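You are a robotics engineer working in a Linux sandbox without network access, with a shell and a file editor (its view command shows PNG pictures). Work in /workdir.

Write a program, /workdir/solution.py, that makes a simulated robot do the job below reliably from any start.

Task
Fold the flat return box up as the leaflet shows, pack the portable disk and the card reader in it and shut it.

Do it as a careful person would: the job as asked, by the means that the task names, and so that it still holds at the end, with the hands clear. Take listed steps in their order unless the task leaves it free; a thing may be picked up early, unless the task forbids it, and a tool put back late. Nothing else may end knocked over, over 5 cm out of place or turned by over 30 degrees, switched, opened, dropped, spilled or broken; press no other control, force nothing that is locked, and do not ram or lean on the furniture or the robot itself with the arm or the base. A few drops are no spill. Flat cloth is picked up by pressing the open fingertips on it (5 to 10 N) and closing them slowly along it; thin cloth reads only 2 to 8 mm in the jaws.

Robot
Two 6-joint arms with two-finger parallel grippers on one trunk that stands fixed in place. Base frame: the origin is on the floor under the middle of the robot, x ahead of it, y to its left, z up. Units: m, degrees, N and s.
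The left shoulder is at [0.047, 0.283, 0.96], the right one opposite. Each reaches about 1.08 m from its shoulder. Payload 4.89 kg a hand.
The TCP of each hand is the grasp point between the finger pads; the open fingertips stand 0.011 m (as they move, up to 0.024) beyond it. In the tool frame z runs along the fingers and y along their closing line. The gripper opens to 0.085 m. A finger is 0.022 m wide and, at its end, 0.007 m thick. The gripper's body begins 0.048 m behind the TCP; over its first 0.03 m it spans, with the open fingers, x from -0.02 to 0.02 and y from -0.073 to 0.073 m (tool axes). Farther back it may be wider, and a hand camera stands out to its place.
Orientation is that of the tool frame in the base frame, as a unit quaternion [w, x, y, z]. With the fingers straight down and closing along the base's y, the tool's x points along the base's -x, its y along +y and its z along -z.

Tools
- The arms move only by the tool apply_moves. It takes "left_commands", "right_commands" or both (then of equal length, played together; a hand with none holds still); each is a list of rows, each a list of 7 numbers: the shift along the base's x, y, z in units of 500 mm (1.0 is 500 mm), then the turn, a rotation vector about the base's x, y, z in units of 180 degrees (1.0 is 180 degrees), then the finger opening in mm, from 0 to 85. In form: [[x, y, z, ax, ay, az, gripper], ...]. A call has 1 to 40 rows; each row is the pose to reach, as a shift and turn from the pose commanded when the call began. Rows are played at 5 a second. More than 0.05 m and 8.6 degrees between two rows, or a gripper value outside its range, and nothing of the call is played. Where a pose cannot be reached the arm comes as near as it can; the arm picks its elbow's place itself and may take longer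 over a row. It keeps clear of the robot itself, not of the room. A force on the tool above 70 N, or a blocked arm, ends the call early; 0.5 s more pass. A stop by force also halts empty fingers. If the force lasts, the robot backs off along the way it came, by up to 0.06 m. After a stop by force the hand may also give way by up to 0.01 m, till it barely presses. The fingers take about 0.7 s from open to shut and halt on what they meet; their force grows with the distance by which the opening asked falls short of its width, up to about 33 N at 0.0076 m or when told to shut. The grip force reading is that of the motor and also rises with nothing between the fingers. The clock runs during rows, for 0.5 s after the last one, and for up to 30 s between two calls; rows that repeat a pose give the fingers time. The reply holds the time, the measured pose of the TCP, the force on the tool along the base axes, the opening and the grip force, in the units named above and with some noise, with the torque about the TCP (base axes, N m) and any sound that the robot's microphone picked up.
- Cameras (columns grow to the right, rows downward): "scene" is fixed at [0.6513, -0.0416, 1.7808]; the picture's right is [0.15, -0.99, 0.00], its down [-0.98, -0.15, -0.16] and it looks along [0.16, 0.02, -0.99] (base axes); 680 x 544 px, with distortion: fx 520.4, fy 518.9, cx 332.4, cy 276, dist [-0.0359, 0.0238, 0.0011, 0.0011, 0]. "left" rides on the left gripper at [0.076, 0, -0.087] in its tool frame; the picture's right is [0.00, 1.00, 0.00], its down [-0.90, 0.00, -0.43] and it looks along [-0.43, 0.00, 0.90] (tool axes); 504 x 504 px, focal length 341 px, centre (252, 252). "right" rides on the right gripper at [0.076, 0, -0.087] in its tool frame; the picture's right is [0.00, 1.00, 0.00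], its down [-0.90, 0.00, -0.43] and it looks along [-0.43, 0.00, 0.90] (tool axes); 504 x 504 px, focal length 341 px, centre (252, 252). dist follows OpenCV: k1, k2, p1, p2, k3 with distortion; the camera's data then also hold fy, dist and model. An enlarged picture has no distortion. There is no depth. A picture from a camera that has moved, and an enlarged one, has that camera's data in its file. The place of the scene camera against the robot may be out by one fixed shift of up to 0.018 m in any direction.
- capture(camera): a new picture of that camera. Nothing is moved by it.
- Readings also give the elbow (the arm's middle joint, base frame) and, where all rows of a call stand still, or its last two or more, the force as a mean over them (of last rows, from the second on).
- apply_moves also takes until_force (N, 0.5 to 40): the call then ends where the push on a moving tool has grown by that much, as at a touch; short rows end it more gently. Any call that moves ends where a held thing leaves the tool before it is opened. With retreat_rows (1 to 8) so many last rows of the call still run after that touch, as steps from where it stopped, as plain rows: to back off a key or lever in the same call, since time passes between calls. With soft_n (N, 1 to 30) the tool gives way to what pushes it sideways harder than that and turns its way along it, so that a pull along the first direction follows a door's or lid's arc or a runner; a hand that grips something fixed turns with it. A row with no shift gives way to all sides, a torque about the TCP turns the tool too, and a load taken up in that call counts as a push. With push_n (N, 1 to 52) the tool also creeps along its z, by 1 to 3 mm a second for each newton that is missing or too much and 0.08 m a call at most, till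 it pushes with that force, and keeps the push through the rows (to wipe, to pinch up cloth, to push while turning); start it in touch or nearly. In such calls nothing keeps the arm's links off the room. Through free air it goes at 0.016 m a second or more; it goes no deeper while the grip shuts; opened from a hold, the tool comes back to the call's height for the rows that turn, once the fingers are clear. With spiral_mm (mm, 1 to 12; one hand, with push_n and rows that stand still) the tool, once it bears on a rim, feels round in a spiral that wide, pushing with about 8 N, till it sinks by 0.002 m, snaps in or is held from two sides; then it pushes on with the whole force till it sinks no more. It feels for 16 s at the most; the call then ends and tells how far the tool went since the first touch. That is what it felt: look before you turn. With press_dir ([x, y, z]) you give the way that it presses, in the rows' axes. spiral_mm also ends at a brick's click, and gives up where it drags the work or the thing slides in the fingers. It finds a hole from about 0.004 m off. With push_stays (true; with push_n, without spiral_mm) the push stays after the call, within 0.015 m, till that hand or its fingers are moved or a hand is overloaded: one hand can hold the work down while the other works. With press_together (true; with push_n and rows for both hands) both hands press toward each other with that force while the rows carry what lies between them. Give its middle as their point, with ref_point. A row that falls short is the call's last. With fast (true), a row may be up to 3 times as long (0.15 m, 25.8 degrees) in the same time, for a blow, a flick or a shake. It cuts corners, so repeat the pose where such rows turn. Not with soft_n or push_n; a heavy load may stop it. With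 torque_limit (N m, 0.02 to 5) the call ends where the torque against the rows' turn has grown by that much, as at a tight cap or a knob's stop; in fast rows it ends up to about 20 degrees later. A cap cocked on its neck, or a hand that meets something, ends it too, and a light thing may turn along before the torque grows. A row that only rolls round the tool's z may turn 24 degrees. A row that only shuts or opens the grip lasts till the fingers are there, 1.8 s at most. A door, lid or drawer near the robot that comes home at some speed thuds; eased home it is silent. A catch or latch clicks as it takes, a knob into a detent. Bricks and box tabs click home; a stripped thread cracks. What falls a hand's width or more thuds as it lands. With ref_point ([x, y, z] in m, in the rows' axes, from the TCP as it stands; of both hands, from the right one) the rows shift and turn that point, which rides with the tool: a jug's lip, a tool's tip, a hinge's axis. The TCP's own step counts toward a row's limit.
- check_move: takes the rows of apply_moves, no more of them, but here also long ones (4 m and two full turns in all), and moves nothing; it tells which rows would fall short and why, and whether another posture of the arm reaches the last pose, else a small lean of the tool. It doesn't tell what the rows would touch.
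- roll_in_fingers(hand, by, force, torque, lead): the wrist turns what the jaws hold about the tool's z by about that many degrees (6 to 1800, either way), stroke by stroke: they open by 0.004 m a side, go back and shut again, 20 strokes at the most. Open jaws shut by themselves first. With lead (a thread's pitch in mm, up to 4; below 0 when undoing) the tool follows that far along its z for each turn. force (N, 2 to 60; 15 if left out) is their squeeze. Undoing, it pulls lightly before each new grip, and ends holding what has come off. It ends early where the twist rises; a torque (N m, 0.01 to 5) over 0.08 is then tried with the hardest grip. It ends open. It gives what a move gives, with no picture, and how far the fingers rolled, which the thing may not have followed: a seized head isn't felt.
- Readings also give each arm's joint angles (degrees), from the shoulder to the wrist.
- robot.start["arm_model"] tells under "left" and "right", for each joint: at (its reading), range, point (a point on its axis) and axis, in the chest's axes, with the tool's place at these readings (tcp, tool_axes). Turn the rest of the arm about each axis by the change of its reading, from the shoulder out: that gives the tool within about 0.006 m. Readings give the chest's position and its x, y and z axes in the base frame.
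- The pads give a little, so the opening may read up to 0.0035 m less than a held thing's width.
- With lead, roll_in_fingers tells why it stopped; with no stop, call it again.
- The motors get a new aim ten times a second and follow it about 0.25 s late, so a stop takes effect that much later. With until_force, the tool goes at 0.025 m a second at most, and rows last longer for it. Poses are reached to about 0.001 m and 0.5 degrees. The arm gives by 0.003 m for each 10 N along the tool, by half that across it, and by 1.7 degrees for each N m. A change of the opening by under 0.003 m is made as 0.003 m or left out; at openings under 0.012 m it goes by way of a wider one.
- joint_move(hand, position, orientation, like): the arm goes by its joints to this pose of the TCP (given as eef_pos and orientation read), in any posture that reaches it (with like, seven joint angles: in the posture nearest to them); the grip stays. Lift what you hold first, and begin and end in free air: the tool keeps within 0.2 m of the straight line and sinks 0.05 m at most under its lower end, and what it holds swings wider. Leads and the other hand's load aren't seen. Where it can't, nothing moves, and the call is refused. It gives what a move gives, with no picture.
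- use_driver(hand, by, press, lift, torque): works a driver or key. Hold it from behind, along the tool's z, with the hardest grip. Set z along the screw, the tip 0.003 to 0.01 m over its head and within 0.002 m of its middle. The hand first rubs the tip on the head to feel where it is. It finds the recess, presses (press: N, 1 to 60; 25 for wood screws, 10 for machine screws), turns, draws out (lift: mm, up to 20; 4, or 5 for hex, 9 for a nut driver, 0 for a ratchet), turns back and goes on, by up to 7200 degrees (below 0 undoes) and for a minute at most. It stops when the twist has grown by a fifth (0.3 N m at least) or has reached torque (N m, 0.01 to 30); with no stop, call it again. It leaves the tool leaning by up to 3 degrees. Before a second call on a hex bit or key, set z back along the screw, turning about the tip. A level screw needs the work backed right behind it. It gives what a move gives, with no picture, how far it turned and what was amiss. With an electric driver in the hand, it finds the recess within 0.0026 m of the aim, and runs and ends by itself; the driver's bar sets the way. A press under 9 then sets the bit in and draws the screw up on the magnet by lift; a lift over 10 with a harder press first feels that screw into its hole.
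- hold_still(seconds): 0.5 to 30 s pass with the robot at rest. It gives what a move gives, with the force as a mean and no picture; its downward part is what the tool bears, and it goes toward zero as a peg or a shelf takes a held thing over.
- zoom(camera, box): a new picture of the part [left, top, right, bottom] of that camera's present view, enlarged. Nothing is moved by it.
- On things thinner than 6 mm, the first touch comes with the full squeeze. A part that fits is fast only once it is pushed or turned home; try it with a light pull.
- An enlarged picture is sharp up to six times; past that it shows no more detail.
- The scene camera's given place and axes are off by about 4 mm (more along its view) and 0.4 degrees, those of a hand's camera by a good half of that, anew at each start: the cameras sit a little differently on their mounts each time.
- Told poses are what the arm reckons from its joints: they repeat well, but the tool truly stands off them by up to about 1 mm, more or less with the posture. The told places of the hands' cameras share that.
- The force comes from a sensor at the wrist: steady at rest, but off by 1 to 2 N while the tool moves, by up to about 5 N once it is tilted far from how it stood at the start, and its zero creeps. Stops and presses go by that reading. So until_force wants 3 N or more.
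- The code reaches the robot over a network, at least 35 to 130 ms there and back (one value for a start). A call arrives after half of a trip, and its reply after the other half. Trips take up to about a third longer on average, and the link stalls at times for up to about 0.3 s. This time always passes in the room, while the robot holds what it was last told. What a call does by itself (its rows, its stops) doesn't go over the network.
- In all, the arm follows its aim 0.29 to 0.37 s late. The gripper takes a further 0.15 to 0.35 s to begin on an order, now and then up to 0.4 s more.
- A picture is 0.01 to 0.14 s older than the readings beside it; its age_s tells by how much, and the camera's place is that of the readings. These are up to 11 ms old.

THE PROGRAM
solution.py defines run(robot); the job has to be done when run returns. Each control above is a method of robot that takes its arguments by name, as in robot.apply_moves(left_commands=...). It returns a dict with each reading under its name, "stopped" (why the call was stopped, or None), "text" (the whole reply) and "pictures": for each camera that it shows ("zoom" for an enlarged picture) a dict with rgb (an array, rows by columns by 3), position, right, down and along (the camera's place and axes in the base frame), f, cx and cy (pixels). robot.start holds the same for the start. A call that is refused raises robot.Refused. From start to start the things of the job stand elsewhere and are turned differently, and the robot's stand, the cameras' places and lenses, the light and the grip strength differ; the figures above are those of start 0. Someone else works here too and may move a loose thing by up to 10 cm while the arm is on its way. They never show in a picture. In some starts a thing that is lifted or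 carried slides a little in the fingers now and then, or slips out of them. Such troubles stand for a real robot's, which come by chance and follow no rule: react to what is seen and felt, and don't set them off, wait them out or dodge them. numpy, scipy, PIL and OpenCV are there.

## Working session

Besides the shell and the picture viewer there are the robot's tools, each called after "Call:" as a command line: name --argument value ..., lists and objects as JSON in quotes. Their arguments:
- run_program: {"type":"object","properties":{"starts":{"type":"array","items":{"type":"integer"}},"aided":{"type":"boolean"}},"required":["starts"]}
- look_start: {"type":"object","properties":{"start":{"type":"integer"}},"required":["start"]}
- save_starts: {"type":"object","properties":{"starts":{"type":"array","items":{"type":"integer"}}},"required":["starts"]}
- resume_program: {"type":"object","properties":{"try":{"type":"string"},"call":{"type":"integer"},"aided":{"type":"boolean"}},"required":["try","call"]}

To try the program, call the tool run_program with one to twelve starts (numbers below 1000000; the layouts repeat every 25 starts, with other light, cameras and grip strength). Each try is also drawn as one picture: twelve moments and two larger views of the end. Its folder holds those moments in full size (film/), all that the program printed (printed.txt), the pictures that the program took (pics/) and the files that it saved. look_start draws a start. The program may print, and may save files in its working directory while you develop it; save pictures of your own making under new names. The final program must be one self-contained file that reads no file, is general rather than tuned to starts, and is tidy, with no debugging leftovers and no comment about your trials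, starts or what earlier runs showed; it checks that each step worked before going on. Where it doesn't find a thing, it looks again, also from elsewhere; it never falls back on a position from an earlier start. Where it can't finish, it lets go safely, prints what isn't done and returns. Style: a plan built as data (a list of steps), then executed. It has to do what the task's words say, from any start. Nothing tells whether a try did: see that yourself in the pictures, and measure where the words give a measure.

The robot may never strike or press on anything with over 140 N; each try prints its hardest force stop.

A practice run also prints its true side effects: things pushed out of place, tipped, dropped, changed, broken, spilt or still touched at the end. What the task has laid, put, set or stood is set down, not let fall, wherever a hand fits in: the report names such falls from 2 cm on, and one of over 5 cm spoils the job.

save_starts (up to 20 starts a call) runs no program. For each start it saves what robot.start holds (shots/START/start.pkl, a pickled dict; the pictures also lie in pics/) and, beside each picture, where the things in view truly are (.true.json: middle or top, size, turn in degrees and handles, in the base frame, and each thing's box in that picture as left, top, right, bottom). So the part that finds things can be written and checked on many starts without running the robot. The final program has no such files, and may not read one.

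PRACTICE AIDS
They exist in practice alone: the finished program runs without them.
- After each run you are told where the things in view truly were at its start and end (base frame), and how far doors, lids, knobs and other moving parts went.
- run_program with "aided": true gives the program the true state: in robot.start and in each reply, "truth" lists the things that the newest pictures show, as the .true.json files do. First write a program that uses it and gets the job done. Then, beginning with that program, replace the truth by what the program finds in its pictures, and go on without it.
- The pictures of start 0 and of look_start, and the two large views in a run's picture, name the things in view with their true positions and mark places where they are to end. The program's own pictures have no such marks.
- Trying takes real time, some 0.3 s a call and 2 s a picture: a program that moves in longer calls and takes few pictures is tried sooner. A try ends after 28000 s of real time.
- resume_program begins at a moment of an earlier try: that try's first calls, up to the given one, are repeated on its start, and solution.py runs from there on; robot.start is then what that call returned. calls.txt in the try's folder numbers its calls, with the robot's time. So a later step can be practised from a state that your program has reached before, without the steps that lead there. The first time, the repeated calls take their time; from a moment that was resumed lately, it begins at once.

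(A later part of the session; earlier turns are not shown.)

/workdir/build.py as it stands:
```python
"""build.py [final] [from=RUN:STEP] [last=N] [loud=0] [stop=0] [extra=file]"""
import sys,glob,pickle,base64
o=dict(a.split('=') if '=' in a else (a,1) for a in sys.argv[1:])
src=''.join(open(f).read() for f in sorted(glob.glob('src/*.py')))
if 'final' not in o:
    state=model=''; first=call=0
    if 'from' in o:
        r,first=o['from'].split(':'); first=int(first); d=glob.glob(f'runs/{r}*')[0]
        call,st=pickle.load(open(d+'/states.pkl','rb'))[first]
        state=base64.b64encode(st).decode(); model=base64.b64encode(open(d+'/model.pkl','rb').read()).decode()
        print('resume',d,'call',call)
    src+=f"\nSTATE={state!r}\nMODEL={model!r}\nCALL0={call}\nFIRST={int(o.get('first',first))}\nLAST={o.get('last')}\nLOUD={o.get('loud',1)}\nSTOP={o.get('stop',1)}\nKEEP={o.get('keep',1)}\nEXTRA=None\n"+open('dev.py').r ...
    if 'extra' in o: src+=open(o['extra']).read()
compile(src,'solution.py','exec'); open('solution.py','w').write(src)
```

```bash
cd /workdir; ls; wc -l src/*.py dev.py build.py; cat src/a_model.py
```

```text
build.py
chk.py
col.py
dev.py
e1.py
geo0.py
gp.py
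lib0.py
mont.py
ops.py
pics
reach.py
rect.py
runs
shots
solution.py
src
start0
tab.py
tab2.py
tk.py
top.py
top_.py
tv.py
tv2.py
v
  137 src/a_model.py
  221 src/b_vision.py
  205 src/c_robot.py
  136 src/d_job.py
  225 src/e_fold.py
   30 src/z_plan.py
  103 dev.py
   14 build.py
 1071 total
"""Folds the flat return box, packs the portable disk and the card reader in it, and shuts it.

Lengths are in millimetres and angles in degrees.  The box's own frame has its origin under the
middle of the base, y toward the lid and z up.  A hand's place is that of its closed fingertips.
"""
from collections import namedtuple
from itertools import product

import cv2
import numpy as np
from scipy.spatial.transform import Rotation

X, Y, UP = np.eye(3)


class Trouble(Exception):
    """A step did not have the effect that it should have had."""


def require(holds, trouble):
    if not holds:
        raise Trouble(trouble)


def vec(*parts):
    return np.array(parts, float)


def turn(axis, angle):
    return cv2.Rodrigues(np.radians(angle) * np.asarray(axis, float))[0]


def turn_of(matrix):
    """The rotation vector of a matrix, in degrees."""
    return np.degrees(Rotation.from_matrix(matrix).as_rotvec())


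def heading(angle):
    return vec(np.cos(np.radians(angle)), np.sin(np.radians(angle)), 0)


def bearing(way):
    return np.degrees(np.arctan2(way[1], way[0]))


def wrap(angle, period=360):
    return (angle + period / 2) % period - period / 2


def between(start, end, count):
    """So many even steps from start to end, the start left out."""
    return np.linspace(start, end, count + 1)[1:]


# ---------------------------------------------------------------------------------- the things

CARD = 3.0
RIM = 56.0
BEVEL = 3.0
Panel = namedtuple('Panel', 'parent hinge out outline')


def band(*rows):
    """The outline that has these half widths at these values of y."""
    return [(x, y) for x, y in rows] + [(-x, y) for x, y in rows[::-1]]


def blank_panels():
    """Each panel as it lies flat: its parent, a point of its crease, the way out, its outline."""
    panels = {
        'base': Panel(None, None, None, band((91.5, -76.5), (91.5, 76.5))),
        'front wall': Panel('base', (0, -76.5), -Y, band((92.5, -76.5), (92.5, -129.7))),
        'ridge': Panel('front wall', (0, -129.7), -Y, band((91, -129.7), (91, -136.3))),
        'inner wall': Panel('ridge', (0, -136.3), -Y, band((89, -136.3), (86, -188.2))),
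        'back wall': Panel('base', (0, 76.5), Y, band((92, 76.5), (92, 129.4))),
        'lid': Panel('back wall', (0, 129.4), Y, band((88, 129.4), (88, 274))),
        'flap': Panel('lid', (0, 272.5), Y, band((82.5, 272.5), (71, 319))),
    }
    side = [(91.5, -74.3), (145, -74.3), (145, 74.3), (91.5, 74.3)]
    ear = [(95, 73.2), (143, 73.2), (143, 114), (133, 133), (95, 133)]
    wing = [(87, 136.5), (97, 139), (106, 144), (115, 154), (124, 168), (132.6, 186),
            (132.6, 250), (87, 266)]
    for sx, name in ((-1, 'left'), (1, 'right')):
        panels[f'{name} side'] = Panel('base', (91.5 * sx, 0), sx * X, np.multiply(side, (sx, 1)))
        panels[f'{name} wing'] = Panel('lid', (87 * sx, 200), sx * X, np.multiply(wing, (sx, 1)))
        for sy, end in ((-1, 'front'), (1, 'back')):
            panels[f'{name} {end} ear'] = Panel(f'{name} side', (120 * sx, 73.2 * sy), sy * Y,
                                                np.multiply(ear, (sx, sy)))
    return panels


class Thing:
    """Convex plates joined by creases, lying at pose = (x, y, yaw) on a floor of some height."""

    def __init__(self, name, colour, panels, thickness):
        self.name, self.colour, self.panels, self.thickness = name, colour, panels, thickness
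        self.pose = None
        self.floor = 0.0
        self.angles = {part: 0.0 for part, panel in panels.items() if panel.parent}
        self.flat = {part: np.array([(x, y, z) for z in (0, thickness) for x, y in panel.outline])
                     for part, panel in panels.items()}

    @property
    def axes(self):
        return turn(UP, self.pose[2])

    def at(self, *point):
        """A point of the thing's own frame in the base frame."""
        return vec(*self.pose[:2], self.floor) + self.axes @ np.ravel(point)

    def local(self, point):
        return self.axes.T @ (point - self.at(0, 0, 0))

    def plates(self, pose=None, floor=None, angles=()):
        """The corners of each plate in the base frame, for the present state or a varied one."""
        pose = self.pose if pose is None else pose
        angles = {**self.angles, **dict(angles)}
        frames = {None: (turn(UP, pose[2]), vec(*pose[:2], self.floor if floor is None else floor))}
        for part, panel in self.panels.items():
            axes, origin = frames[panel.parent]
            if angles.get(part):
                hinge = vec(*panel.hinge, CARD / 2)
                bent = axes @ turn((panel.out[1], -panel.out[0], 0), angles[part])
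                axes, origin = bent, origin + (axes - bent) @ hinge
            frames[part] = axes, origin
        return {part: flat @ frames[part][0].T + frames[part][1] for part, flat in self.flat.items()}


class Item(Thing):
    """A block to be packed; its length lies along its own x."""

    def __init__(self, name, colour, length, width, height):
        x, y = (length - BEVEL) / 2, (width - BEVEL) / 2
        outline = band((x, -y), (x, y))
        super().__init__(name, colour, {'body': Panel(None, None, None, outline)}, height)
        self.length, self.width = length, width
```

```bash
cd /workdir; cat src/b_vision.py src/c_robot.py
```

```text
# -------------------------------------------------------------------------------------- vision

GRID = 3.0
GRID_X = np.arange(450, 1200, GRID)
GRID_Y = np.arange(-520, 720, GRID)
MOUNT_DOUBT = {'scene': vec(12, 12, 12, 0.4, 0.4, 0.4), 'left': vec(2, 2, 3, 0.3, 0.3, 0.3),
               'right': vec(2, 2, 3, 0.3, 0.3, 0.3)}
Fit = namedtuple('Fit', 'share doubt')


class View:
    """A picture sorted into colours.  `mounts` holds each camera's error: a shift and a turn."""

    def __init__(self, camera, picture, mounts):
        self.camera, self.mounts = camera, mounts
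        self.position = 1000 * np.array(picture['position'])
        self.axes = np.column_stack([picture[key] for key in ('right', 'down', 'along')])
        self.focal = vec(picture['f'], picture.get('fy', picture['f']))
        self.centre = vec(picture['cx'], picture['cy']) - 0.5
        self.dist = picture.get('dist')
        rgb = cv2.GaussianBlur(np.float32(picture['rgb']), (0, 0), 0.7) + 6
        red, green, blue = np.moveaxis(rgb, 2, 0)
        self.shape = green.shape

        # Tints are taken against the table's, which cancels the camera's colour cast.
        warm, navy, usual = np.log(red / blue), np.log(blue / green), (-0.46, 0.17)
        for spread in (0.25, 0.15, 0.1):
            near = (np.hypot(warm - usual[0], 2 * (navy - usual[1])) < spread) & (green > 70)
            if near.mean() > 0.02:
                usual = np.median(warm[near]), np.median(navy[near])
        warm, navy = warm - usual[0], navy - usual[1]
        light = np.median(green[near]) if near.any() else 130
        self.colours = {
            'table': (abs(warm) < 0.22) & (abs(navy) < 0.11) & (green > 0.35 * light),
            'card': (warm > 0.68) & (warm < 1.6) & (green > 0.2 * light),
            'white': (warm > 0.25) & (warm < 0.68) & (green > 0.55 * light),
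            'navy': (navy > 0.12) & (warm < 0),
        }
        self.colours['no card'] = self.colours['table'] | ((warm > 1.7) & (red > 0.5 * light))
        # Each of these passes through zero where a thing of that colour borders on the table.
        self.borders = {'card': warm - 0.42, 'white': warm - 0.25, 'navy': navy - 0.12}

    def eye(self, mount=None):
        mount = self.mounts[self.camera] if mount is None else mount
        return self.position + self.axes @ mount[:3], self.axes @ turn(mount[3:], 1)

    def project(self, points, mount=None):
        position, axes = self.eye(mount)
        rays = (points - position) @ axes
        flat = rays[..., :2] / np.maximum(rays[..., 2:], 5)
        if self.dist is not None:
            k1, k2, p1, p2, k3 = self.dist
            x, y = flat[..., 0], flat[..., 1]
            r = np.minimum(x * x + y * y, 1.5)
            gain = 1 + r * (k1 + r * (k2 + r * k3))
            flat = np.stack([x * gain + 2 * p1 * x * y + p2 * (r + 2 * x * x),
                             y * gain + 2 * p2 * x * y + p1 * (r + 2 * y * y)], -1)
        return flat * self.focal + self.centre

    def cover(self, plates):
        """The pixels that these plates hide."""
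        mask = np.zeros(self.shape, np.uint8)
        for corners in plates.values():
            fill_hull(mask, self.project(corners))
        return mask

    def from_above(self, image, height):
        """An image of this view as it lies on the grid at a height."""
        grid = np.stack(np.broadcast_arrays(GRID_X[:, None], GRID_Y[None, :], height), -1)
        return sample(image, self.project(grid))


def fill_hull(mask, points):
    hull = cv2.convexHull(np.float32(np.clip(points, -8000, 8000)))
    cv2.fillConvexPoly(mask, np.int32(np.round(hull * 16)), 1, cv2.LINE_8, 4)


def sample(image, pixels):
    return cv2.remap(np.float32(image), np.float32(pixels), None, cv2.INTER_LINEAR)


def search(view, thing, yaws, allowed=None):
    """Looks for a thing's outline all over the table; gives a score of up to 1 and the pose."""
    height = thing.floor + thing.thickness / 2
    colours = view.colours
    own = colours[thing.colour] | colours['white'] if thing.colour == 'navy' else colours[thing.colour]
    ground = colours['table'] | (colours['card'] & (thing.colour != 'card'))
    own, ground, main = (view.from_above(mask, height) for mask in (own, ground, colours[thing.colour]))
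    if thing.colour == 'card':
        own -= ground
    eye = view.eye()[0]
    middle = vec(800, 100) if thing.pose is None else thing.pose[:2]
    half = int((max(np.abs(flat).max() for flat in thing.flat.values()) * 1.15 + 25) / GRID)
    best = 0.0, None
    for yaw in yaws:
        inside = np.zeros((2 * half + 1,) * 2, np.uint8)
        for corners in thing.plates(vec(*middle, yaw)).values():
            shadow = eye + (corners - eye) * ((eye[2] - height) / (eye[2] - corners[:, 2:]))
            fill_hull(inside, (shadow[:, 1::-1] - middle[::-1]) / GRID + half)
        ring = cv2.dilate(inside, np.ones((9, 9), np.uint8)) - inside

        def mean(image, mask):
            return cv2.filter2D(image, -1, np.float32(mask / mask.sum()), borderType=cv2.BORDER_CONSTANT)

        score = 0.6 * mean(own, inside) + 0.4 * mean(ground, ring)
        if thing.colour == 'navy':
            score *= np.minimum(1, mean(main, inside) / 0.2)
        if allowed is not None:
            score *= allowed
        i, j = np.unravel_index(score.argmax(), score.shape)
        if score[i, j] > best[0]:
            best = score[i, j], vec(GRID_X[i], GRID_Y[j], yaw)
    return best


def find_edges(view, thing, plates, parts, reach):
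    """Pairs points of the model's outline with the border seen within `reach` mm of each.

    Gives the points as weights on the plates' corners, the border's pixels and normals, and the
    number of points that are in plain view.
    """
    corners = np.vstack(list(plates.values()))
    weights, first = [], 0
    for part, plate in plates.items():
        if part in parts:
            hull = first + cv2.convexHull(np.float32(view.project(plate)), returnPoints=False)[:, 0]
            for i, j in zip(hull, np.roll(hull, -1)):
                count = int(np.linalg.norm(corners[j] - corners[i]) / 4)
                weights += [(i, j, (k + 0.5) / count) for k in range(1, count - 1)]
        first += len(plate)
    i, j, t = np.transpose(weights)
    blend = np.zeros((len(t), len(corners)))
    blend[np.arange(len(t)), i.astype(int)], blend[np.arange(len(t)), j.astype(int)] = 1 - t, t
    points = blend @ corners
    pixels = view.project(points)
    along = view.project(points + 0.01 * (corners[j.astype(int)] - corners[i.astype(int)])) - pixels
    normals = along[:, ::-1] * (1, -1) / np.maximum(np.linalg.norm(along, axis=1, keepdims=True), 1e-9)
    scale = view.focal[0] / np.linalg.norm(points - view.position, axis=1)

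    def profile(image, offsets):
        return sample(image, pixels[:, None] + normals[:, None] * np.asarray(offsets)[..., None])

    free = ((profile(view.cover(plates), [2, 4, 7]).max(1) < 0.1)
            & (pixels > 4).all(1) & (pixels < np.subtract(view.shape[::-1], 5)).all(1))
    offsets = np.arange(-(int(reach * scale.max()) + 5), int(reach * scale.max()) + 6)
    border, own, table = (profile(image, offsets) for image in (
        view.borders[thing.colour], view.colours[thing.colour], view.colours['table']))
    k = np.arange(4, len(offsets) - 4)
    crossing = ((border[:, k] > 0) & (border[:, k + 1] <= 0)
                & (own[:, k - 1] + own[:, k - 2] + own[:, k - 3] + own[:, k - 4] > 1.5)
                & (table[:, k + 2] + table[:, k + 3] + table[:, k + 4] > 2))
    place = offsets[k] + border[:, k] / np.maximum(border[:, k] - border[:, k + 1], 1e-6)
    place = np.where(crossing, place, 1e4)
    place = place[np.arange(len(place)), np.abs(place).argmin(1)]
    found = free & (np.abs(place) < reach * scale + 1)
    zero = len(offsets) // 2
    plain = found | (free & (table[:, zero - 4] + own[:, zero - 4] > 0.5)
                     & (table[:, zero + 4] + own[:, zero + 4] > 0.5))
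    return blend[found], (pixels + normals * place[:, None])[found], normals[found], plain.sum()


def fit(views, thing, parts=None, reach=10, doubt=(20, 20, 8), floor=0, hinges=(), calibrate=False):
    """Moves the model onto the outline seen in these views.

    The pose is fitted within `doubt`, and if asked also the floor's height, the angles of some
    creases and the cameras' mounts.  Gives the share of the outline that then matches, and the
    doubt that is left in the pose.
    """
    cameras = sorted({view.camera for view in views}) if calibrate else []
    mounts = views[0].mounts
    state = np.concatenate([thing.pose, [thing.floor], [thing.angles[hinge] for hinge in hinges]]
                           + [mounts[camera] for camera in cameras])
    spread = np.concatenate([doubt, [floor + 1e-3], [15.0] * len(hinges)]
                            + [MOUNT_DOUBT[camera] for camera in cameras])
    own = 4 + len(hinges)
    prior = np.concatenate([state[:own], np.zeros(6 * len(cameras))])

    def misses(state):
        plates = thing.plates(state[:3], state[3], zip(hinges, state[4:own]))
        corners = np.vstack(list(plates.values()))
        varied = dict(zip(cameras, state[own:].reshape(-1, 6)))
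        return np.concatenate([
            ((view.project(blend @ corners, varied.get(view.camera)) - pixels) * normals).sum(1)
            for view, (blend, pixels, normals, _) in zip(views, edges)])

    for span in (reach, reach, 0.6 * reach, 0.4 * reach, 4, 3, 2.5):
        plates = thing.plates()
        edges = [find_edges(view, thing, plates, parts or plates, max(span, 2.5)) for view in views]
        miss = misses(state)
        if len(miss) < 12:
            return Fit(0.0, np.array(doubt, float))
        slopes = np.column_stack([(misses(state + step) - miss) / 0.05 for step in 0.05 * np.eye(len(state))])
        step = np.zeros(len(state))
        for _ in range(4):
            weight = 0.25 / (1 + ((miss + slopes @ step) / (0.3 * span)) ** 2) ** 2
            stiffness = slopes.T @ (slopes * weight[:, None]) + np.diag(spread ** -2.0)
            step = np.linalg.solve(stiffness, (prior - state) / spread ** 2 - slopes.T @ (weight * miss))
        state = state + step
        thing.pose, thing.floor = state[:3], state[3]
        thing.angles.update(zip(hinges, state[4:own]))
        mounts.update(zip(cameras, state[own:].reshape(-1, 6)))
    return Fit((np.abs(misses(state)) < 2).sum() / sum(edge[3] for edge in edges),
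               np.sqrt(np.diag(np.linalg.inv(stiffness))[:3]))


def fitting_angles(views, thing, hinge, angles):
    """The least and the greatest of these angles of a crease at which the outline is as seen."""
    votes = [view.colours['card'].astype(np.int8) - view.colours['no card'] for view in views]
    scores = np.array([sum(vote[view.cover(thing.plates(angles={hinge: angle})) > 0].sum()
                           for view, vote in zip(views, votes)) for angle in angles])
    good = np.asarray(angles)[scores >= scores.max() - 30 - 0.03 * np.ptp(scores)]
    return good.min(), good.max()


def front_edge(views, height):
    """The x of the table's edge that faces the robot."""
    table = np.max([view.from_above(view.colours['table'], height) for view in views], 0).sum(1)
    rise = [np.min(table[i:i + 8]) - np.max(table[i - 8:i]) for i in range(8, len(table) - 8)]
    return GRID_X[8 + int(np.argmax(rise))]


# ------------------------------------------------------------------------------------ the hands

TIP = 24.0
DOWN = np.diag([-1.0, 1.0, -1.0])
PAD = np.array([(x, y, 0) for x in (-11, 11) for y in (-6.5, 6.5)], float)
FINGER = np.array([(x, y, 0) for x in (-11, 11) for y in (0, 6.5)] + [(-7, 12, -6), (7, 12, -6)], float)
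Pose = namedtuple('Pose', 'tip axes grip')


def posture(toward=0, tilt=0, roll=0):
    """Fingers down, rolled about the upright, with the wrist leaning toward a heading."""
    return turn(heading(toward + 90), tilt) @ turn(UP, roll) @ DOWN


def shortening(grip):
    """How far the fingertips draw back as the jaws open."""
    return 54.6 - 55 * np.sqrt(1 - (grip / 110 - 0.12) ** 2)


def raised(pose, by):
    return pose._replace(tip=pose.tip + by * UP)


class Arm:
    """The chain of an arm's six moving joints, to tell beforehand what it reaches and nears."""

    JOINTS = [0, 1, 3, 4, 5, 6]

    def __init__(self, model, chest):
        self.rest = np.array(model['at'])[self.JOINTS]
        self.limits = np.array(model['range'])[self.JOINTS].T
        self.points = 1000 * (np.array(model['point'])[self.JOINTS] + chest)
        self.spins = np.array(model['axis'])[self.JOINTS]
        self.axes = np.array(model['tool_axes']).T
        self.tip = 1000 * (np.array(model['tcp']) + chest) + TIP * self.axes[:, 2]

    def forward(self, joints):
        axes, shift, points, spins = np.eye(3), np.zeros(3), [], []
        for point, spin, angle in zip(self.points, self.spins, joints - self.rest):
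            points.append(axes @ point + shift)
            spins.append(axes @ spin)
            axes = axes @ turn(spin, angle)
            shift = points[-1] - axes @ point
        return axes @ self.tip + shift, axes @ self.axes, np.array(points), np.array(spins)

    def roll_near(self, pose):
        """The roll of a pose, in the turn of the wrist that the joint's range allows."""
        lean = lean_of(pose.axes)
        roll = bearing((turn(lean, -1) @ pose.axes @ DOWN)[:, 0])
        facing = bearing(pose.tip - 266 * pose.axes[:, 2] - self.points[0])
        return facing + wrap(roll - facing)

    def solve(self, pose, joints=None):
        """The joint angles for a pose, with room to spare at each joint, or None."""
        if joints is None:
            joints = self.rest.copy()
            facing = bearing(pose.tip - self.points[0])
            joints[0] += (facing - bearing(self.tip - self.points[0])) * self.spins[0][2]
            joints[5] = (self.roll_near(pose) - facing) * self.spins[5][2]
        for _ in range(30):
            tip, axes, points, spins = self.forward(joints)
            miss = np.r_[pose.tip - tip, 5 * turn_of(pose.axes @ axes.T)]
            if np.linalg.norm(miss) < 0.5:
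                return joints
            slopes = np.vstack([np.radians(np.cross(spins, tip - points).T), 5 * spins.T])
            step = slopes.T @ np.linalg.solve(slopes @ slopes.T + 0.01 * np.eye(6), miss)
            joints = np.clip(joints + step * min(1, 25 / np.abs(step).max()),
                             self.limits[0] + 6, self.limits[1] - 6)
        return None

    def balls(self, joints):
        """Middles and radii of balls that wrap the forearm, the wrist and the hand."""
        tip, axes, points, _ = self.forward(joints)

        def tool(*point):
            return tip + axes @ point

        rods = [(points[2], points[3], 45), (points[3], points[4], 50),
                (points[4], tool(0, 0, -266), 50), (tool(0, 0, -290), tool(0, 0, -130), 44),
                (tool(-45, 0, -120), tool(85, 0, -122), 20), (tool(0, -48, -90), tool(0, 48, -90), 20),
                (tool(0, 0, -12), tool(0, 0, -60), 16)]
        return (np.vstack([np.linspace(a, b, 8) for a, b, _ in rods]),
                np.repeat([radius for _, _, radius in rods], 8))


def lean_of(axes):
    """The turn about a level axis that takes the fingers from straight down to where they point."""
    way = np.cross(-UP, axes[:, 2])
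    size = np.linalg.norm(way)
    return way * np.degrees(np.arctan2(size, -axes[2, 2])) / max(size, 1e-9)


def room_between(balls, others):
    (middles, radii), (other_middles, other_radii) = balls, others
    return (np.linalg.norm(middles[:, None] - other_middles, axis=2) - radii[:, None] - other_radii).min()


class Hand:
    """Moves one hand through poses, and keeps what was last read and last commanded."""

    def __init__(self, job, name):
        self.job, self.name, self.other = job, name, None
        self.arm = Arm(job.reading['arm_model'][name], np.array(job.reading['chest position']))
        self.aim = Pose(self.tip, self.axes, min(self.gap, 85))
        self.pressing = False

    def read(self, key):
        return np.array(self.job.reading[f'{self.name}_{key}'])

    @property
    def axes(self):
        return Rotation.from_quat(np.roll(self.read('orientation'), -1)).as_matrix()

    @property
    def tip(self):
        return 1000 * self.read('eef_pos') + TIP * self.axes[:, 2]

    @property
    def gap(self):
        return 1000 * float(self.read('finger_gap'))

    @property
    def force(self):
        return self.read('mean force' if f'{self.name}_mean force' in self.job.reading else 'contact_force')

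    @property
    def joints(self):
        return self.read('joint angles')[Arm.JOINTS]

    def settle(self):
        """Counts the next move from where the hand really is."""
        self.aim = Pose(self.tip, self.axes, self.aim.grip)

    def rows(self, stops, step):
        """Short steps through the stops; the wrist rolls the way that its range allows."""
        rows, last = [], self.aim
        for stop in stops:
            start, end = (np.r_[pose.tip, lean_of(pose.axes), self.arm.roll_near(pose)] for pose in (last, stop))
            change = end - start
            count = max(np.linalg.norm(change[:3]) / step, np.linalg.norm(change[3:]) / 7.5, 1)
            for part in between(start, end, int(np.ceil(count - 1e-6))):
                rows.append(Pose(part[:3], turn(part[3:6], 1) @ posture(roll=part[6]), stop.grip))
            last = stop
        return rows

    def keep_apart(self, rows):
        others, joints = self.other.arm.balls(self.other.joints), self.joints
        allowed = min(0, room_between(self.arm.balls(joints), others) - 3)
        for row in rows[::-2][::-1]:
            found = self.arm.solve(row, joints)
            joints = joints if found is None else found
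            require(room_between(self.arm.balls(joints), others) > allowed, 'the arms would meet')

    def go(self, *stops, step=40, rest=0, carrying=False, **options):
        """Moves through the stops and rests there for some rows; tells if a touch ended the move."""
        rows = self.rows(stops, step)
        self.keep_apart(rows)
        rows += rows[-1:] * rest
        self.pressing = 'push_stays' in options
        while rows:
            played, rows = rows[:40], rows[40:]
            tcp = self.aim.tip - TIP * self.aim.axes[:, 2]
            commands = [[*((row.tip - TIP * row.axes[:, 2] - tcp) / 500).tolist(),
                         *(turn_of(row.axes @ self.aim.axes.T) / 180).tolist(), float(row.grip)]
                        for row in played]
            stopped = self.job.call('apply_moves', **{f'{self.name}_commands': commands}, **options)['stopped']
            self.aim = played[-1]
            if stopped or 'push_n' in options:
                self.settle()
            if stopped and 'as much as was asked' in stopped:
                return True
            if stopped:
                require('left the tool' in stopped and not carrying, f'the {self.name} hand was {stopped[:70]}')
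                done = np.argmin([np.linalg.norm(row.tip - self.tip) for row in played])
                rows = (played[done + 1:] or played[-1:]) + rows
        return False

    def set_jaws(self, grip, rest=2):
        self.go(self.aim._replace(grip=grip), rest=rest)

    def rise(self, height):
        """Goes straight up to this height over the table, if it is lower."""
        self.settle()
        if self.pressing:
            self.go(raised(self.aim, 45))
            self.settle()
        return raised(self.aim, max(0, self.job.table + height - self.aim.tip[2]))

    def travel(self, goal, height=110, rest=1):
        """Goes up, across at a height over the table and down to the goal."""
        start = self.rise(height)
        self.go(start, raised(goal, max(0, self.job.table + height - goal.tip[2])), goal, rest=rest)
        require(np.linalg.norm(self.tip - goal.tip) < 8, f'the {self.name} hand did not get to its place')

    def touch(self, depth, force=3, **options):
        """Sinks gently until it bears on something; tells whether it did within that depth."""
        self.settle()
        return self.go(raised(self.aim, -depth), step=1.5 if depth < 12 else 3, until_force=force, **options)

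    def press(self, force):
        """Presses down, and keeps pressing while the other hand works."""
        self.go(self.aim, rest=12, push_n=force, push_stays=True, press_dir=[0, 0, -1])
        require(self.force[2] > 0.4 * force, f'the {self.name} hand found nothing to press on')
```

```bash
cd /workdir; cat src/d_job.py src/e_fold.py src/z_plan.py
```

```text
# -------------------------------------------------------------------------------------- the job

USUAL_TABLE = 740.0
FOLDING_Y, PACKING_Y = 225.0, 122.0
LOOK_HEIGHT = 190.0
RESTS = {'left': (560, 500), 'right': (560, -260)}
ALL_YAWS = range(-180, 180, 6)


class Job:
    """What is known of the room and the things, and the ways to learn more."""

    def __init__(self, robot):
        self.robot, self.reading = robot, robot.start
        self.left, self.right = Hand(self, 'left'), Hand(self, 'right')
        self.left.other, self.right.other = self.right, self.left
        self.mounts = {camera: np.zeros(6) for camera in MOUNT_DOUBT}
        self.box = Thing('box', 'card', blank_panels(), CARD)
        self.box.floor = USUAL_TABLE
        self.items = {item.name: item for item in (Item('portable disk', 'navy', 96, 52, 16),
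                                                   Item('card reader', 'white', 80, 44, 17))}
        self.loose = set()
        self.edge = None
        self.clicks = 0

    @property
    def table(self):
        return self.box.floor

    def call(self, control, **arguments):
        reply = getattr(self.robot, control)(**arguments)
        if 'left_eef_pos' in reply:
            self.reading = reply
        self.clicks += str(reply.get('heard', '')).count('click')
        return reply

    def view(self, camera):
        return View(camera, self.robot.capture(camera=camera)['pictures'][camera], self.mounts)

    def pose(self, point, axes, grip=0):
        """A hand's pose, given in the box's frame."""
        return Pose(self.box.at(point), self.box.axes @ axes, grip)

    def park(self, hand):
        place = vec(*RESTS[hand.name], self.table + 230)
        if np.linalg.norm(hand.tip - place) > 20:
            hand.travel(Pose(place, posture(), 0), 230, rest=0)

    def view_from(self, hand, spot, height=LOOK_HEIGHT, roll=0, grip=0):
        """A picture from above a spot, or from as near to that as the arm gets."""
        shoulder = hand.arm.points[0][:2]
        way = spot[:2] - shoulder
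        spot = shoulder + way * min(1, 850 / np.linalg.norm(way))
        hand.travel(Pose(vec(*spot, self.table + height), posture(roll=roll), grip), min(height, 170))
        return self.view(hand.name)

    def firm_parts(self):
        """The panels whose place follows from the box's pose alone."""
        firm = {None}
        for part, panel in self.box.panels.items():
            if panel.parent in firm and part not in self.loose:
                firm.add(part)
        return firm

    def match_box(self, views, reach=10):
        """Fits the box's pose to these views; a poor match leaves the pose as it was."""
        before = self.box.pose
        result = fit(views, self.box, self.firm_parts(), reach, doubt=(reach, reach, reach / 3))
        if result.share > 0.6 and (result.doubt < (1.5, 1.5, 0.7)).all():
            return True
        self.box.pose = before
        return False

    def look(self, hand, y=0):
        """Measures the box from above the place y on it; searches for it if it is not there."""
        for _ in range(3):
            views = [self.view_from(hand, self.box.at(0, y, 0))]
            if self.match_box(views):
                return views
            scene = self.view('scene')
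            if self.match_box(views + [scene], 20):
                continue
            yaws = self.box.pose[2] + np.arange(-48, 49, 6)
            score, pose = max((search(view, self.box, yaws) for view in (scene, views[0])), key=lambda found: found[0])
            if score > 0.45:
                self.box.pose = pose
                self.match_box(views + [scene], 20)
            y *= 0.7
        raise Trouble('the box is not to be seen')

    def measure(self, views, hinge, low=0, high=130):
        """The range of angles that a crease may have, going by the outline."""
        least, most = fitting_angles(views, self.box, hinge, np.arange(low, high, 2.0))
        self.box.angles[hinge] = np.clip(self.box.angles[hinge], least, most)
        return least, most

    def hold(self, hand, spot, axes, height=CARD, force=32):
        """Pins the box to the table with one hand."""
        corner = -(PAD @ axes.T)[:, 2].min()
        hand.travel(self.pose((*spot, height + corner + 3), axes), 130, rest=0)
        hand.press(force)
        require(abs(self.box.local(hand.tip)[2] - height - corner) < 6, f'the {hand.name} hand is not on the box')

    def holding(self, hand, spot, slack=12):
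        return hand.pressing and np.linalg.norm(self.box.local(hand.tip)[:2] - spot) < slack

    def hold_and_look(self, hand, spot, axes, y):
        """One hand pins the box and the other measures it, for it may have been moved until then."""
        for _ in range(2):
            if not self.holding(hand, spot):
                self.make_way(hand.other)
                self.hold(hand, spot, axes)
            views = self.look(hand.other, y)
            if self.holding(hand, spot):
                return views
        raise Trouble('the box is not where it was seen')

    def make_way(self, hand):
        """Takes a hand out to its own side of the box."""
        side = 1 if hand is self.left else -1
        place = vec(min(hand.tip[0], 680), np.clip(self.box.pose[1] + 300 * side, -260, 540), self.table + 190)
        if hand.pressing or side * (hand.tip[1] - place[1]) < -10:
            hand.travel(Pose(place, posture(), 0), 150, rest=0)

    def back_off(self):
        """Lets go of everything and takes both hands clear."""
        for hand in sorted((self.left, self.right), key=lambda hand: hand.pressing):
            try:
                hand.settle()
                if hand.aim.grip < hand.gap - 1.5 and hand.gap > 1.5:
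                    hand.set_jaws(min(85, hand.gap + 16), rest=4)
                self.park(hand)
            except (Trouble, self.robot.Refused) as trouble:
                print(f'While backing off: {trouble}.')


# ------------------------------------------------------------------------- finding and placing

def survey(job):
    """Finds the blank and the table's height and edge, and calibrates the cameras on the blank."""
    box = job.box
    for hand in (job.left, job.right):
        job.park(hand)
    score, box.pose = search(job.view('scene'), box, ALL_YAWS)
    for hand, spot in ((job.left, (720, 300)), (job.left, (720, 80)), (job.right, (720, -100))):
        if score < 0.6:
            job.park(hand.other)
            found = search(job.view_from(hand, vec(*spot), 330), box, ALL_YAWS)
            score, box.pose = max((score, box.pose), found, key=lambda found: found[0])
    require(score > 0.45, 'the flat box is not to be seen')

    job.park(job.right)
    views = [job.view_from(job.left, box.at(0, 60, 0))]
    require(fit(views, box, reach=25, floor=20).share > 0.6, 'the flat box is not where it was seen')
    near = box.at(0, 40, 0) - 50 * X
    job.left.travel(Pose(near + 14 * UP, posture(), 0))
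    require(job.left.touch(24), 'the table is not where it was seen')
    touched = job.left.tip

    views = []
    for hand, y, height, roll in ((job.left, 60, 190, 0), (job.left, 130, 130, -90), (job.left, 20, 190, 90),
                                  (job.right, -60, 190, 0), (job.right, -90, 130, 90)):
        if hand is job.right:
            job.make_way(job.left)
        views.append(job.view_from(hand, box.at(0, 60, 0) + (y - 60) * Y, height, roll))
    job.park(job.right)
    views.append(job.view('scene'))
    box.floor = touched[2] - CARD + 0.3
    fit(views[:1], box, reach=12)
    require((np.abs(box.local(touched)[:2]) < (85, 150)).all(), 'the flat box has been moved')
    fit(views, box, reach=25, calibrate=True)
    require(fit(views, box, reach=6, calibrate=True).share > 0.8, 'the views of the flat box disagree')
    job.edge = front_edge(views, job.table)


def work_pose(job, y):
    """A place on the table where both arms reach all that they need to."""
    return vec(np.clip(765, job.edge + 100, job.edge + 140), y, 0)


def bring(job, y):
    """Slides the box to the work place, by a side wall that stands."""
    box, goal = job.box, work_pose(job, y)
    for _ in range(4):
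        job.make_way(job.right)
        views = job.look(job.left, 60)
        if (np.abs(wrap(box.pose - goal)) < (12, 12, 3)).all() and abs(box.pose[1] - y) < 12:
            return
        # The long end swings past the robot, where nothing stands, and keeps off the items.
        yaw = wrap(box.pose[2])
        yaw += 360 * (yaw < -90)
        x = job.edge + 90 if abs(yaw) > 20 else goal[0]
        via = vec(x, y + 45 * (1 - np.cos(np.radians(yaw))), yaw)
        way = [vec(*box.pose[:2], yaw)]
        for stop in (via, vec(x, y, 0), goal):
            change = np.abs(stop - way[-1])
            way += list(between(way[-1], stop, int(max(*change[:2] / 15, change[2] / 4)) + 1))

        def grips(sx, roll):
            return [Pose(vec(*pose[:2], job.table) + turn(UP, pose[2]) @ (91.5 * sx, 30, 22.5),
                         posture(roll=pose[2] + roll), 0) for pose in way]

        def reached(hand, poses):
            joints, count = hand.arm.solve(poses[0]), 0
            while joints is not None and count < len(poses):
                joints = hand.arm.solve(poses[count], joints)
                count += joints is not None
            return count

        standing = [sx for sx, side in SIDES.items() if box.angles[side] > 45]
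        count, hand, poses = max(((reached(hand, grips(sx, roll)), hand, grips(sx, roll))
                                  for hand in (job.left, job.right) for sx in standing for roll in (90, -90)),
                                 key=lambda option: option[0])
        require(count > 1, 'the box is out of reach')
        job.make_way(hand.other)
        hand.travel(poses[0]._replace(grip=44))
        hand.set_jaws(0, rest=3)
        if 1 < hand.gap < 6:
            hand.go(*poses[1:count], rest=1, carrying=True)
            box.pose = way[count - 1]
        hand.set_jaws(36)
    raise Trouble('the box did not come to the work place')


# ------------------------------------------------------------------------------------- folding

SIDES = {-1: 'left side', 1: 'right side'}
Crease = namedtuple('Crease', 'hinge out width')


def crease_of(job, part, along):
    """Where a flat panel is worked on: a point of its crease, the way out and its width there."""
    panel = job.box.panels[part]
    hinge = vec(*panel.hinge, 0)
    width = ((job.box.flat[part] - hinge) @ panel.out).max()
    across = 1 - np.abs(panel.out[:2])
    return Crease(vec(*(hinge[:2] * (1 - across) + along * across), CARD / 2), panel.out, width)


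def pry(job, hand, crease, axes, load, top=35):
    """Raises a flat panel a little: the fingertip presses on its cut edge and lifts it by friction."""
    hinge, out, width = crease
    outward = job.box.axes @ out
    place = (hinge + out * (width + 15)) * (1, 1, 0)
    hand.travel(job.pose(place + 4 * UP, axes))
    place[2] = 0.4 + (job.box.local(hand.tip)[2] if hand.touch(7) else 0)
    hand.go(job.pose(place, axes), rest=2)
    unloaded, advance, push = hand.force, 5.5, 0
    while push < load - 1.2:
        place = place - out * advance
        require((place - hinge) @ out > width - 4, 'the edge of the card was not felt')
        hand.go(job.pose(place, axes), step=2, rest=2)
        push = (hand.force - unloaded) @ outward
        advance = 2.5 if push < 1.5 else (load - push) / 2.6
    give = push / 2.8

    def arc(angle):
        cos, sin, _ = heading(angle)
        return place + (width - give) * (sin * UP - (1 - cos) * out)

    hand.go(*(job.pose(arc(angle), axes) for angle in np.arange(3, top + 1, 3.2)), rest=2)
    held = (hand.force - unloaded) @ outward > 2.5
    clear = place + out * (give + 4)
    hand.go(*(job.pose(point, axes) for point in (arc(top) + out * (give + 2) - 3 * UP, clear + 10 * UP,
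                                                  clear + 1.5 * UP)), step=10)
    require(held, 'the fingertip slid off the edge of the card')


def sweep(job, hand, crease, axes, top):
    """Pushes a panel that has been pried up over to the angle `top`, and lets it spring back."""
    hinge, out, width = crease

    def on_face(radius, angle):
        cos, sin, _ = heading(angle)
        return hinge + out * (radius * cos + 1.5 * sin + 11) + UP * (radius * sin - 1.5 * cos)

    def at_edge(angle):
        return on_face(width, angle) - 11 * UP - out * np.interp(angle, (30, 60), (2.5, 0))

    way = [np.maximum(at_edge(angle), (-1e3, -1e3, 1.5)) for angle in np.linspace(14, 90, 18)]
    way += [on_face(width - 11, angle) for angle in between(90, top, int((top - 90) / 5) + 1)]
    hand.go(*(job.pose(point, axes) for point in way), step=10, rest=2)
    way = [on_face(width - 11, angle) for angle in np.arange(top - 10, 75, -10)]
    hand.go(*(job.pose(point, axes) for point in way + [way[-1] + 8 * out + 30 * UP]), step=20)


def side_options(job, sx):
    """Ways to share the raising of a side: who pins the base where, and who works on the side."""
    for holder, sy, spin, roll in product((job.right, job.left), (-1, 1), (-25, -10, 0, 10, 25), (0, 180)):
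        toward = 90 * sy + spin
        spot, axes = (-15 * sx, 35 * sy), posture(toward, 40, toward)
        crease, work = crease_of(job, SIDES[sx], -25 * sy), posture(roll=roll)
        held = holder.arm.solve(job.pose((*spot, 10), axes))
        working = [holder.other.arm.solve(job.pose(crease.hinge + crease.out * out + up * UP, work))
                   for out, up in ((72, 0), (-35, 15), (72, 110))]
        if held is not None and all(joints is not None for joints in working):
            room = min(room_between(holder.arm.balls(held), holder.other.arm.balls(joints)) for joints in working)
            yield min(room, 45) + min(held[2], working[0][2], 40) / 4 - abs(spin) / 20, holder, spot, axes, crease, work


def raise_side(job, which):
    """Folds up the side that is nearest the robot, or the one that still lies flat."""
    box = job.box
    if which == 'near':
        sx = min(SIDES, key=lambda sx: box.at(100 * sx, 0, 0)[0])
    else:
        sx = min(SIDES, key=lambda sx: box.angles[SIDES[sx]])
    side = SIDES[sx]
    options = list(side_options(job, sx))
    require(options, 'the side is out of reach')
    _, holder, spot, axes, crease, work = max(options, key=lambda option: option[0])
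    away = -np.sign(spot[1]) * 110
    job.hold_and_look(holder, spot, axes, away)
    job.loose.add(side)
    pry(job, holder.other, crease, work, load=13)
    sweep(job, holder.other, crease, work, 163)
    box.angles[side] = 85
    least, _ = job.measure(job.look(holder.other, away), side)
    require(least > 55, f'the {side} did not stay up')


def fold_ears(job, end):
    """Turns the two ears at one end of the sides inward."""
    box = job.box
    if end == 'front':
        hand, sy = job.right, -1
        job.hold_and_look(job.left, (0, 45), posture(90, 35, 0), -110)
    else:
        hand, sy = job.left, 1
        job.hold_and_look(job.right, (-15, -35), posture(-100, 40, -100), 110)
    for sx in (1, -1):
        ear = SIDES[sx].replace('side', f'{end} ear')
        tilt = 0 if hand is job.left else 20 if sx > 0 else 8
        axes, height = posture(-135, tilt), 22 + 0.3 * tilt
        hinge = vec(sx * (91.5 + (height + 12) * heading(min(box.angles[SIDES[sx]], 84))[0]), 73.2 * sy, height)

        def at(angle):
            cos, sin, _ = heading(angle)
            along, across = vec(-sx * sin, sy * cos, 0), vec(sx * cos, sy * sin, 0)
            return job.pose(hinge + 44 * along + across * (1.5 + np.abs(FINGER @ axes.T @ across * 1.0).max()), axes)

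        job.loose.add(ear)
        hand.travel(at(-25), 100, rest=0)
        hand.go(*map(at, between(-25, 155, 22)), rest=2)
        hand.go(*map(at, np.arange(143, 65, -15)))
        box.angles[ear] = 81
    job.look(hand, 110 * sy)


def set_sides_upright(job):
    """Turning the ears leaves the sides leaning out; a push brings them back."""
    hand, axes = job.left, posture()
    job.hold_and_look(job.right, (-15, -35), posture(-100, 40, -100), 110)
    for sx in (1, -1):
        hand.travel(job.pose((135 * sx, 25, 38), axes), 100, rest=0)
        hand.go(job.pose((102 * sx, 25, 38), axes), step=8, rest=1)
        hand.go(job.pose((125 * sx, 25, 38), axes), step=10)
        job.box.angles[SIDES[sx]] = 85
    job.look(hand, 110)


# ------------------------------------------------------------------------------------- the plan

Step = namedtuple('Step', 'name action arguments')
PLAN = [
    Step('find the flat box', survey, ()),
    Step('fold up the near side', raise_side, ('near',)),
    Step('bring the box within reach', bring, (FOLDING_Y,)),
    Step('fold up the other side', raise_side, ('other',)),
    Step('turn the front ears in', fold_ears, ('front',)),
    Step('turn the back ears in', fold_ears, ('back',)),
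    Step('set the sides upright', set_sides_upright, ()),
]
TRIES = 3


def run(robot):
    job = Job(robot)
    for done, step in enumerate(PLAN):
        for _ in range(TRIES):
            try:
                step.action(job, *step.arguments)
                break
            except (Trouble, robot.Refused) as trouble:
                print(f'Could not {step.name}: {trouble}.')
                job.back_off()
        else:
            print('Not done:', '; '.join(left.name for left in PLAN[done:]) + '.')
            return
    print('Done.')
```

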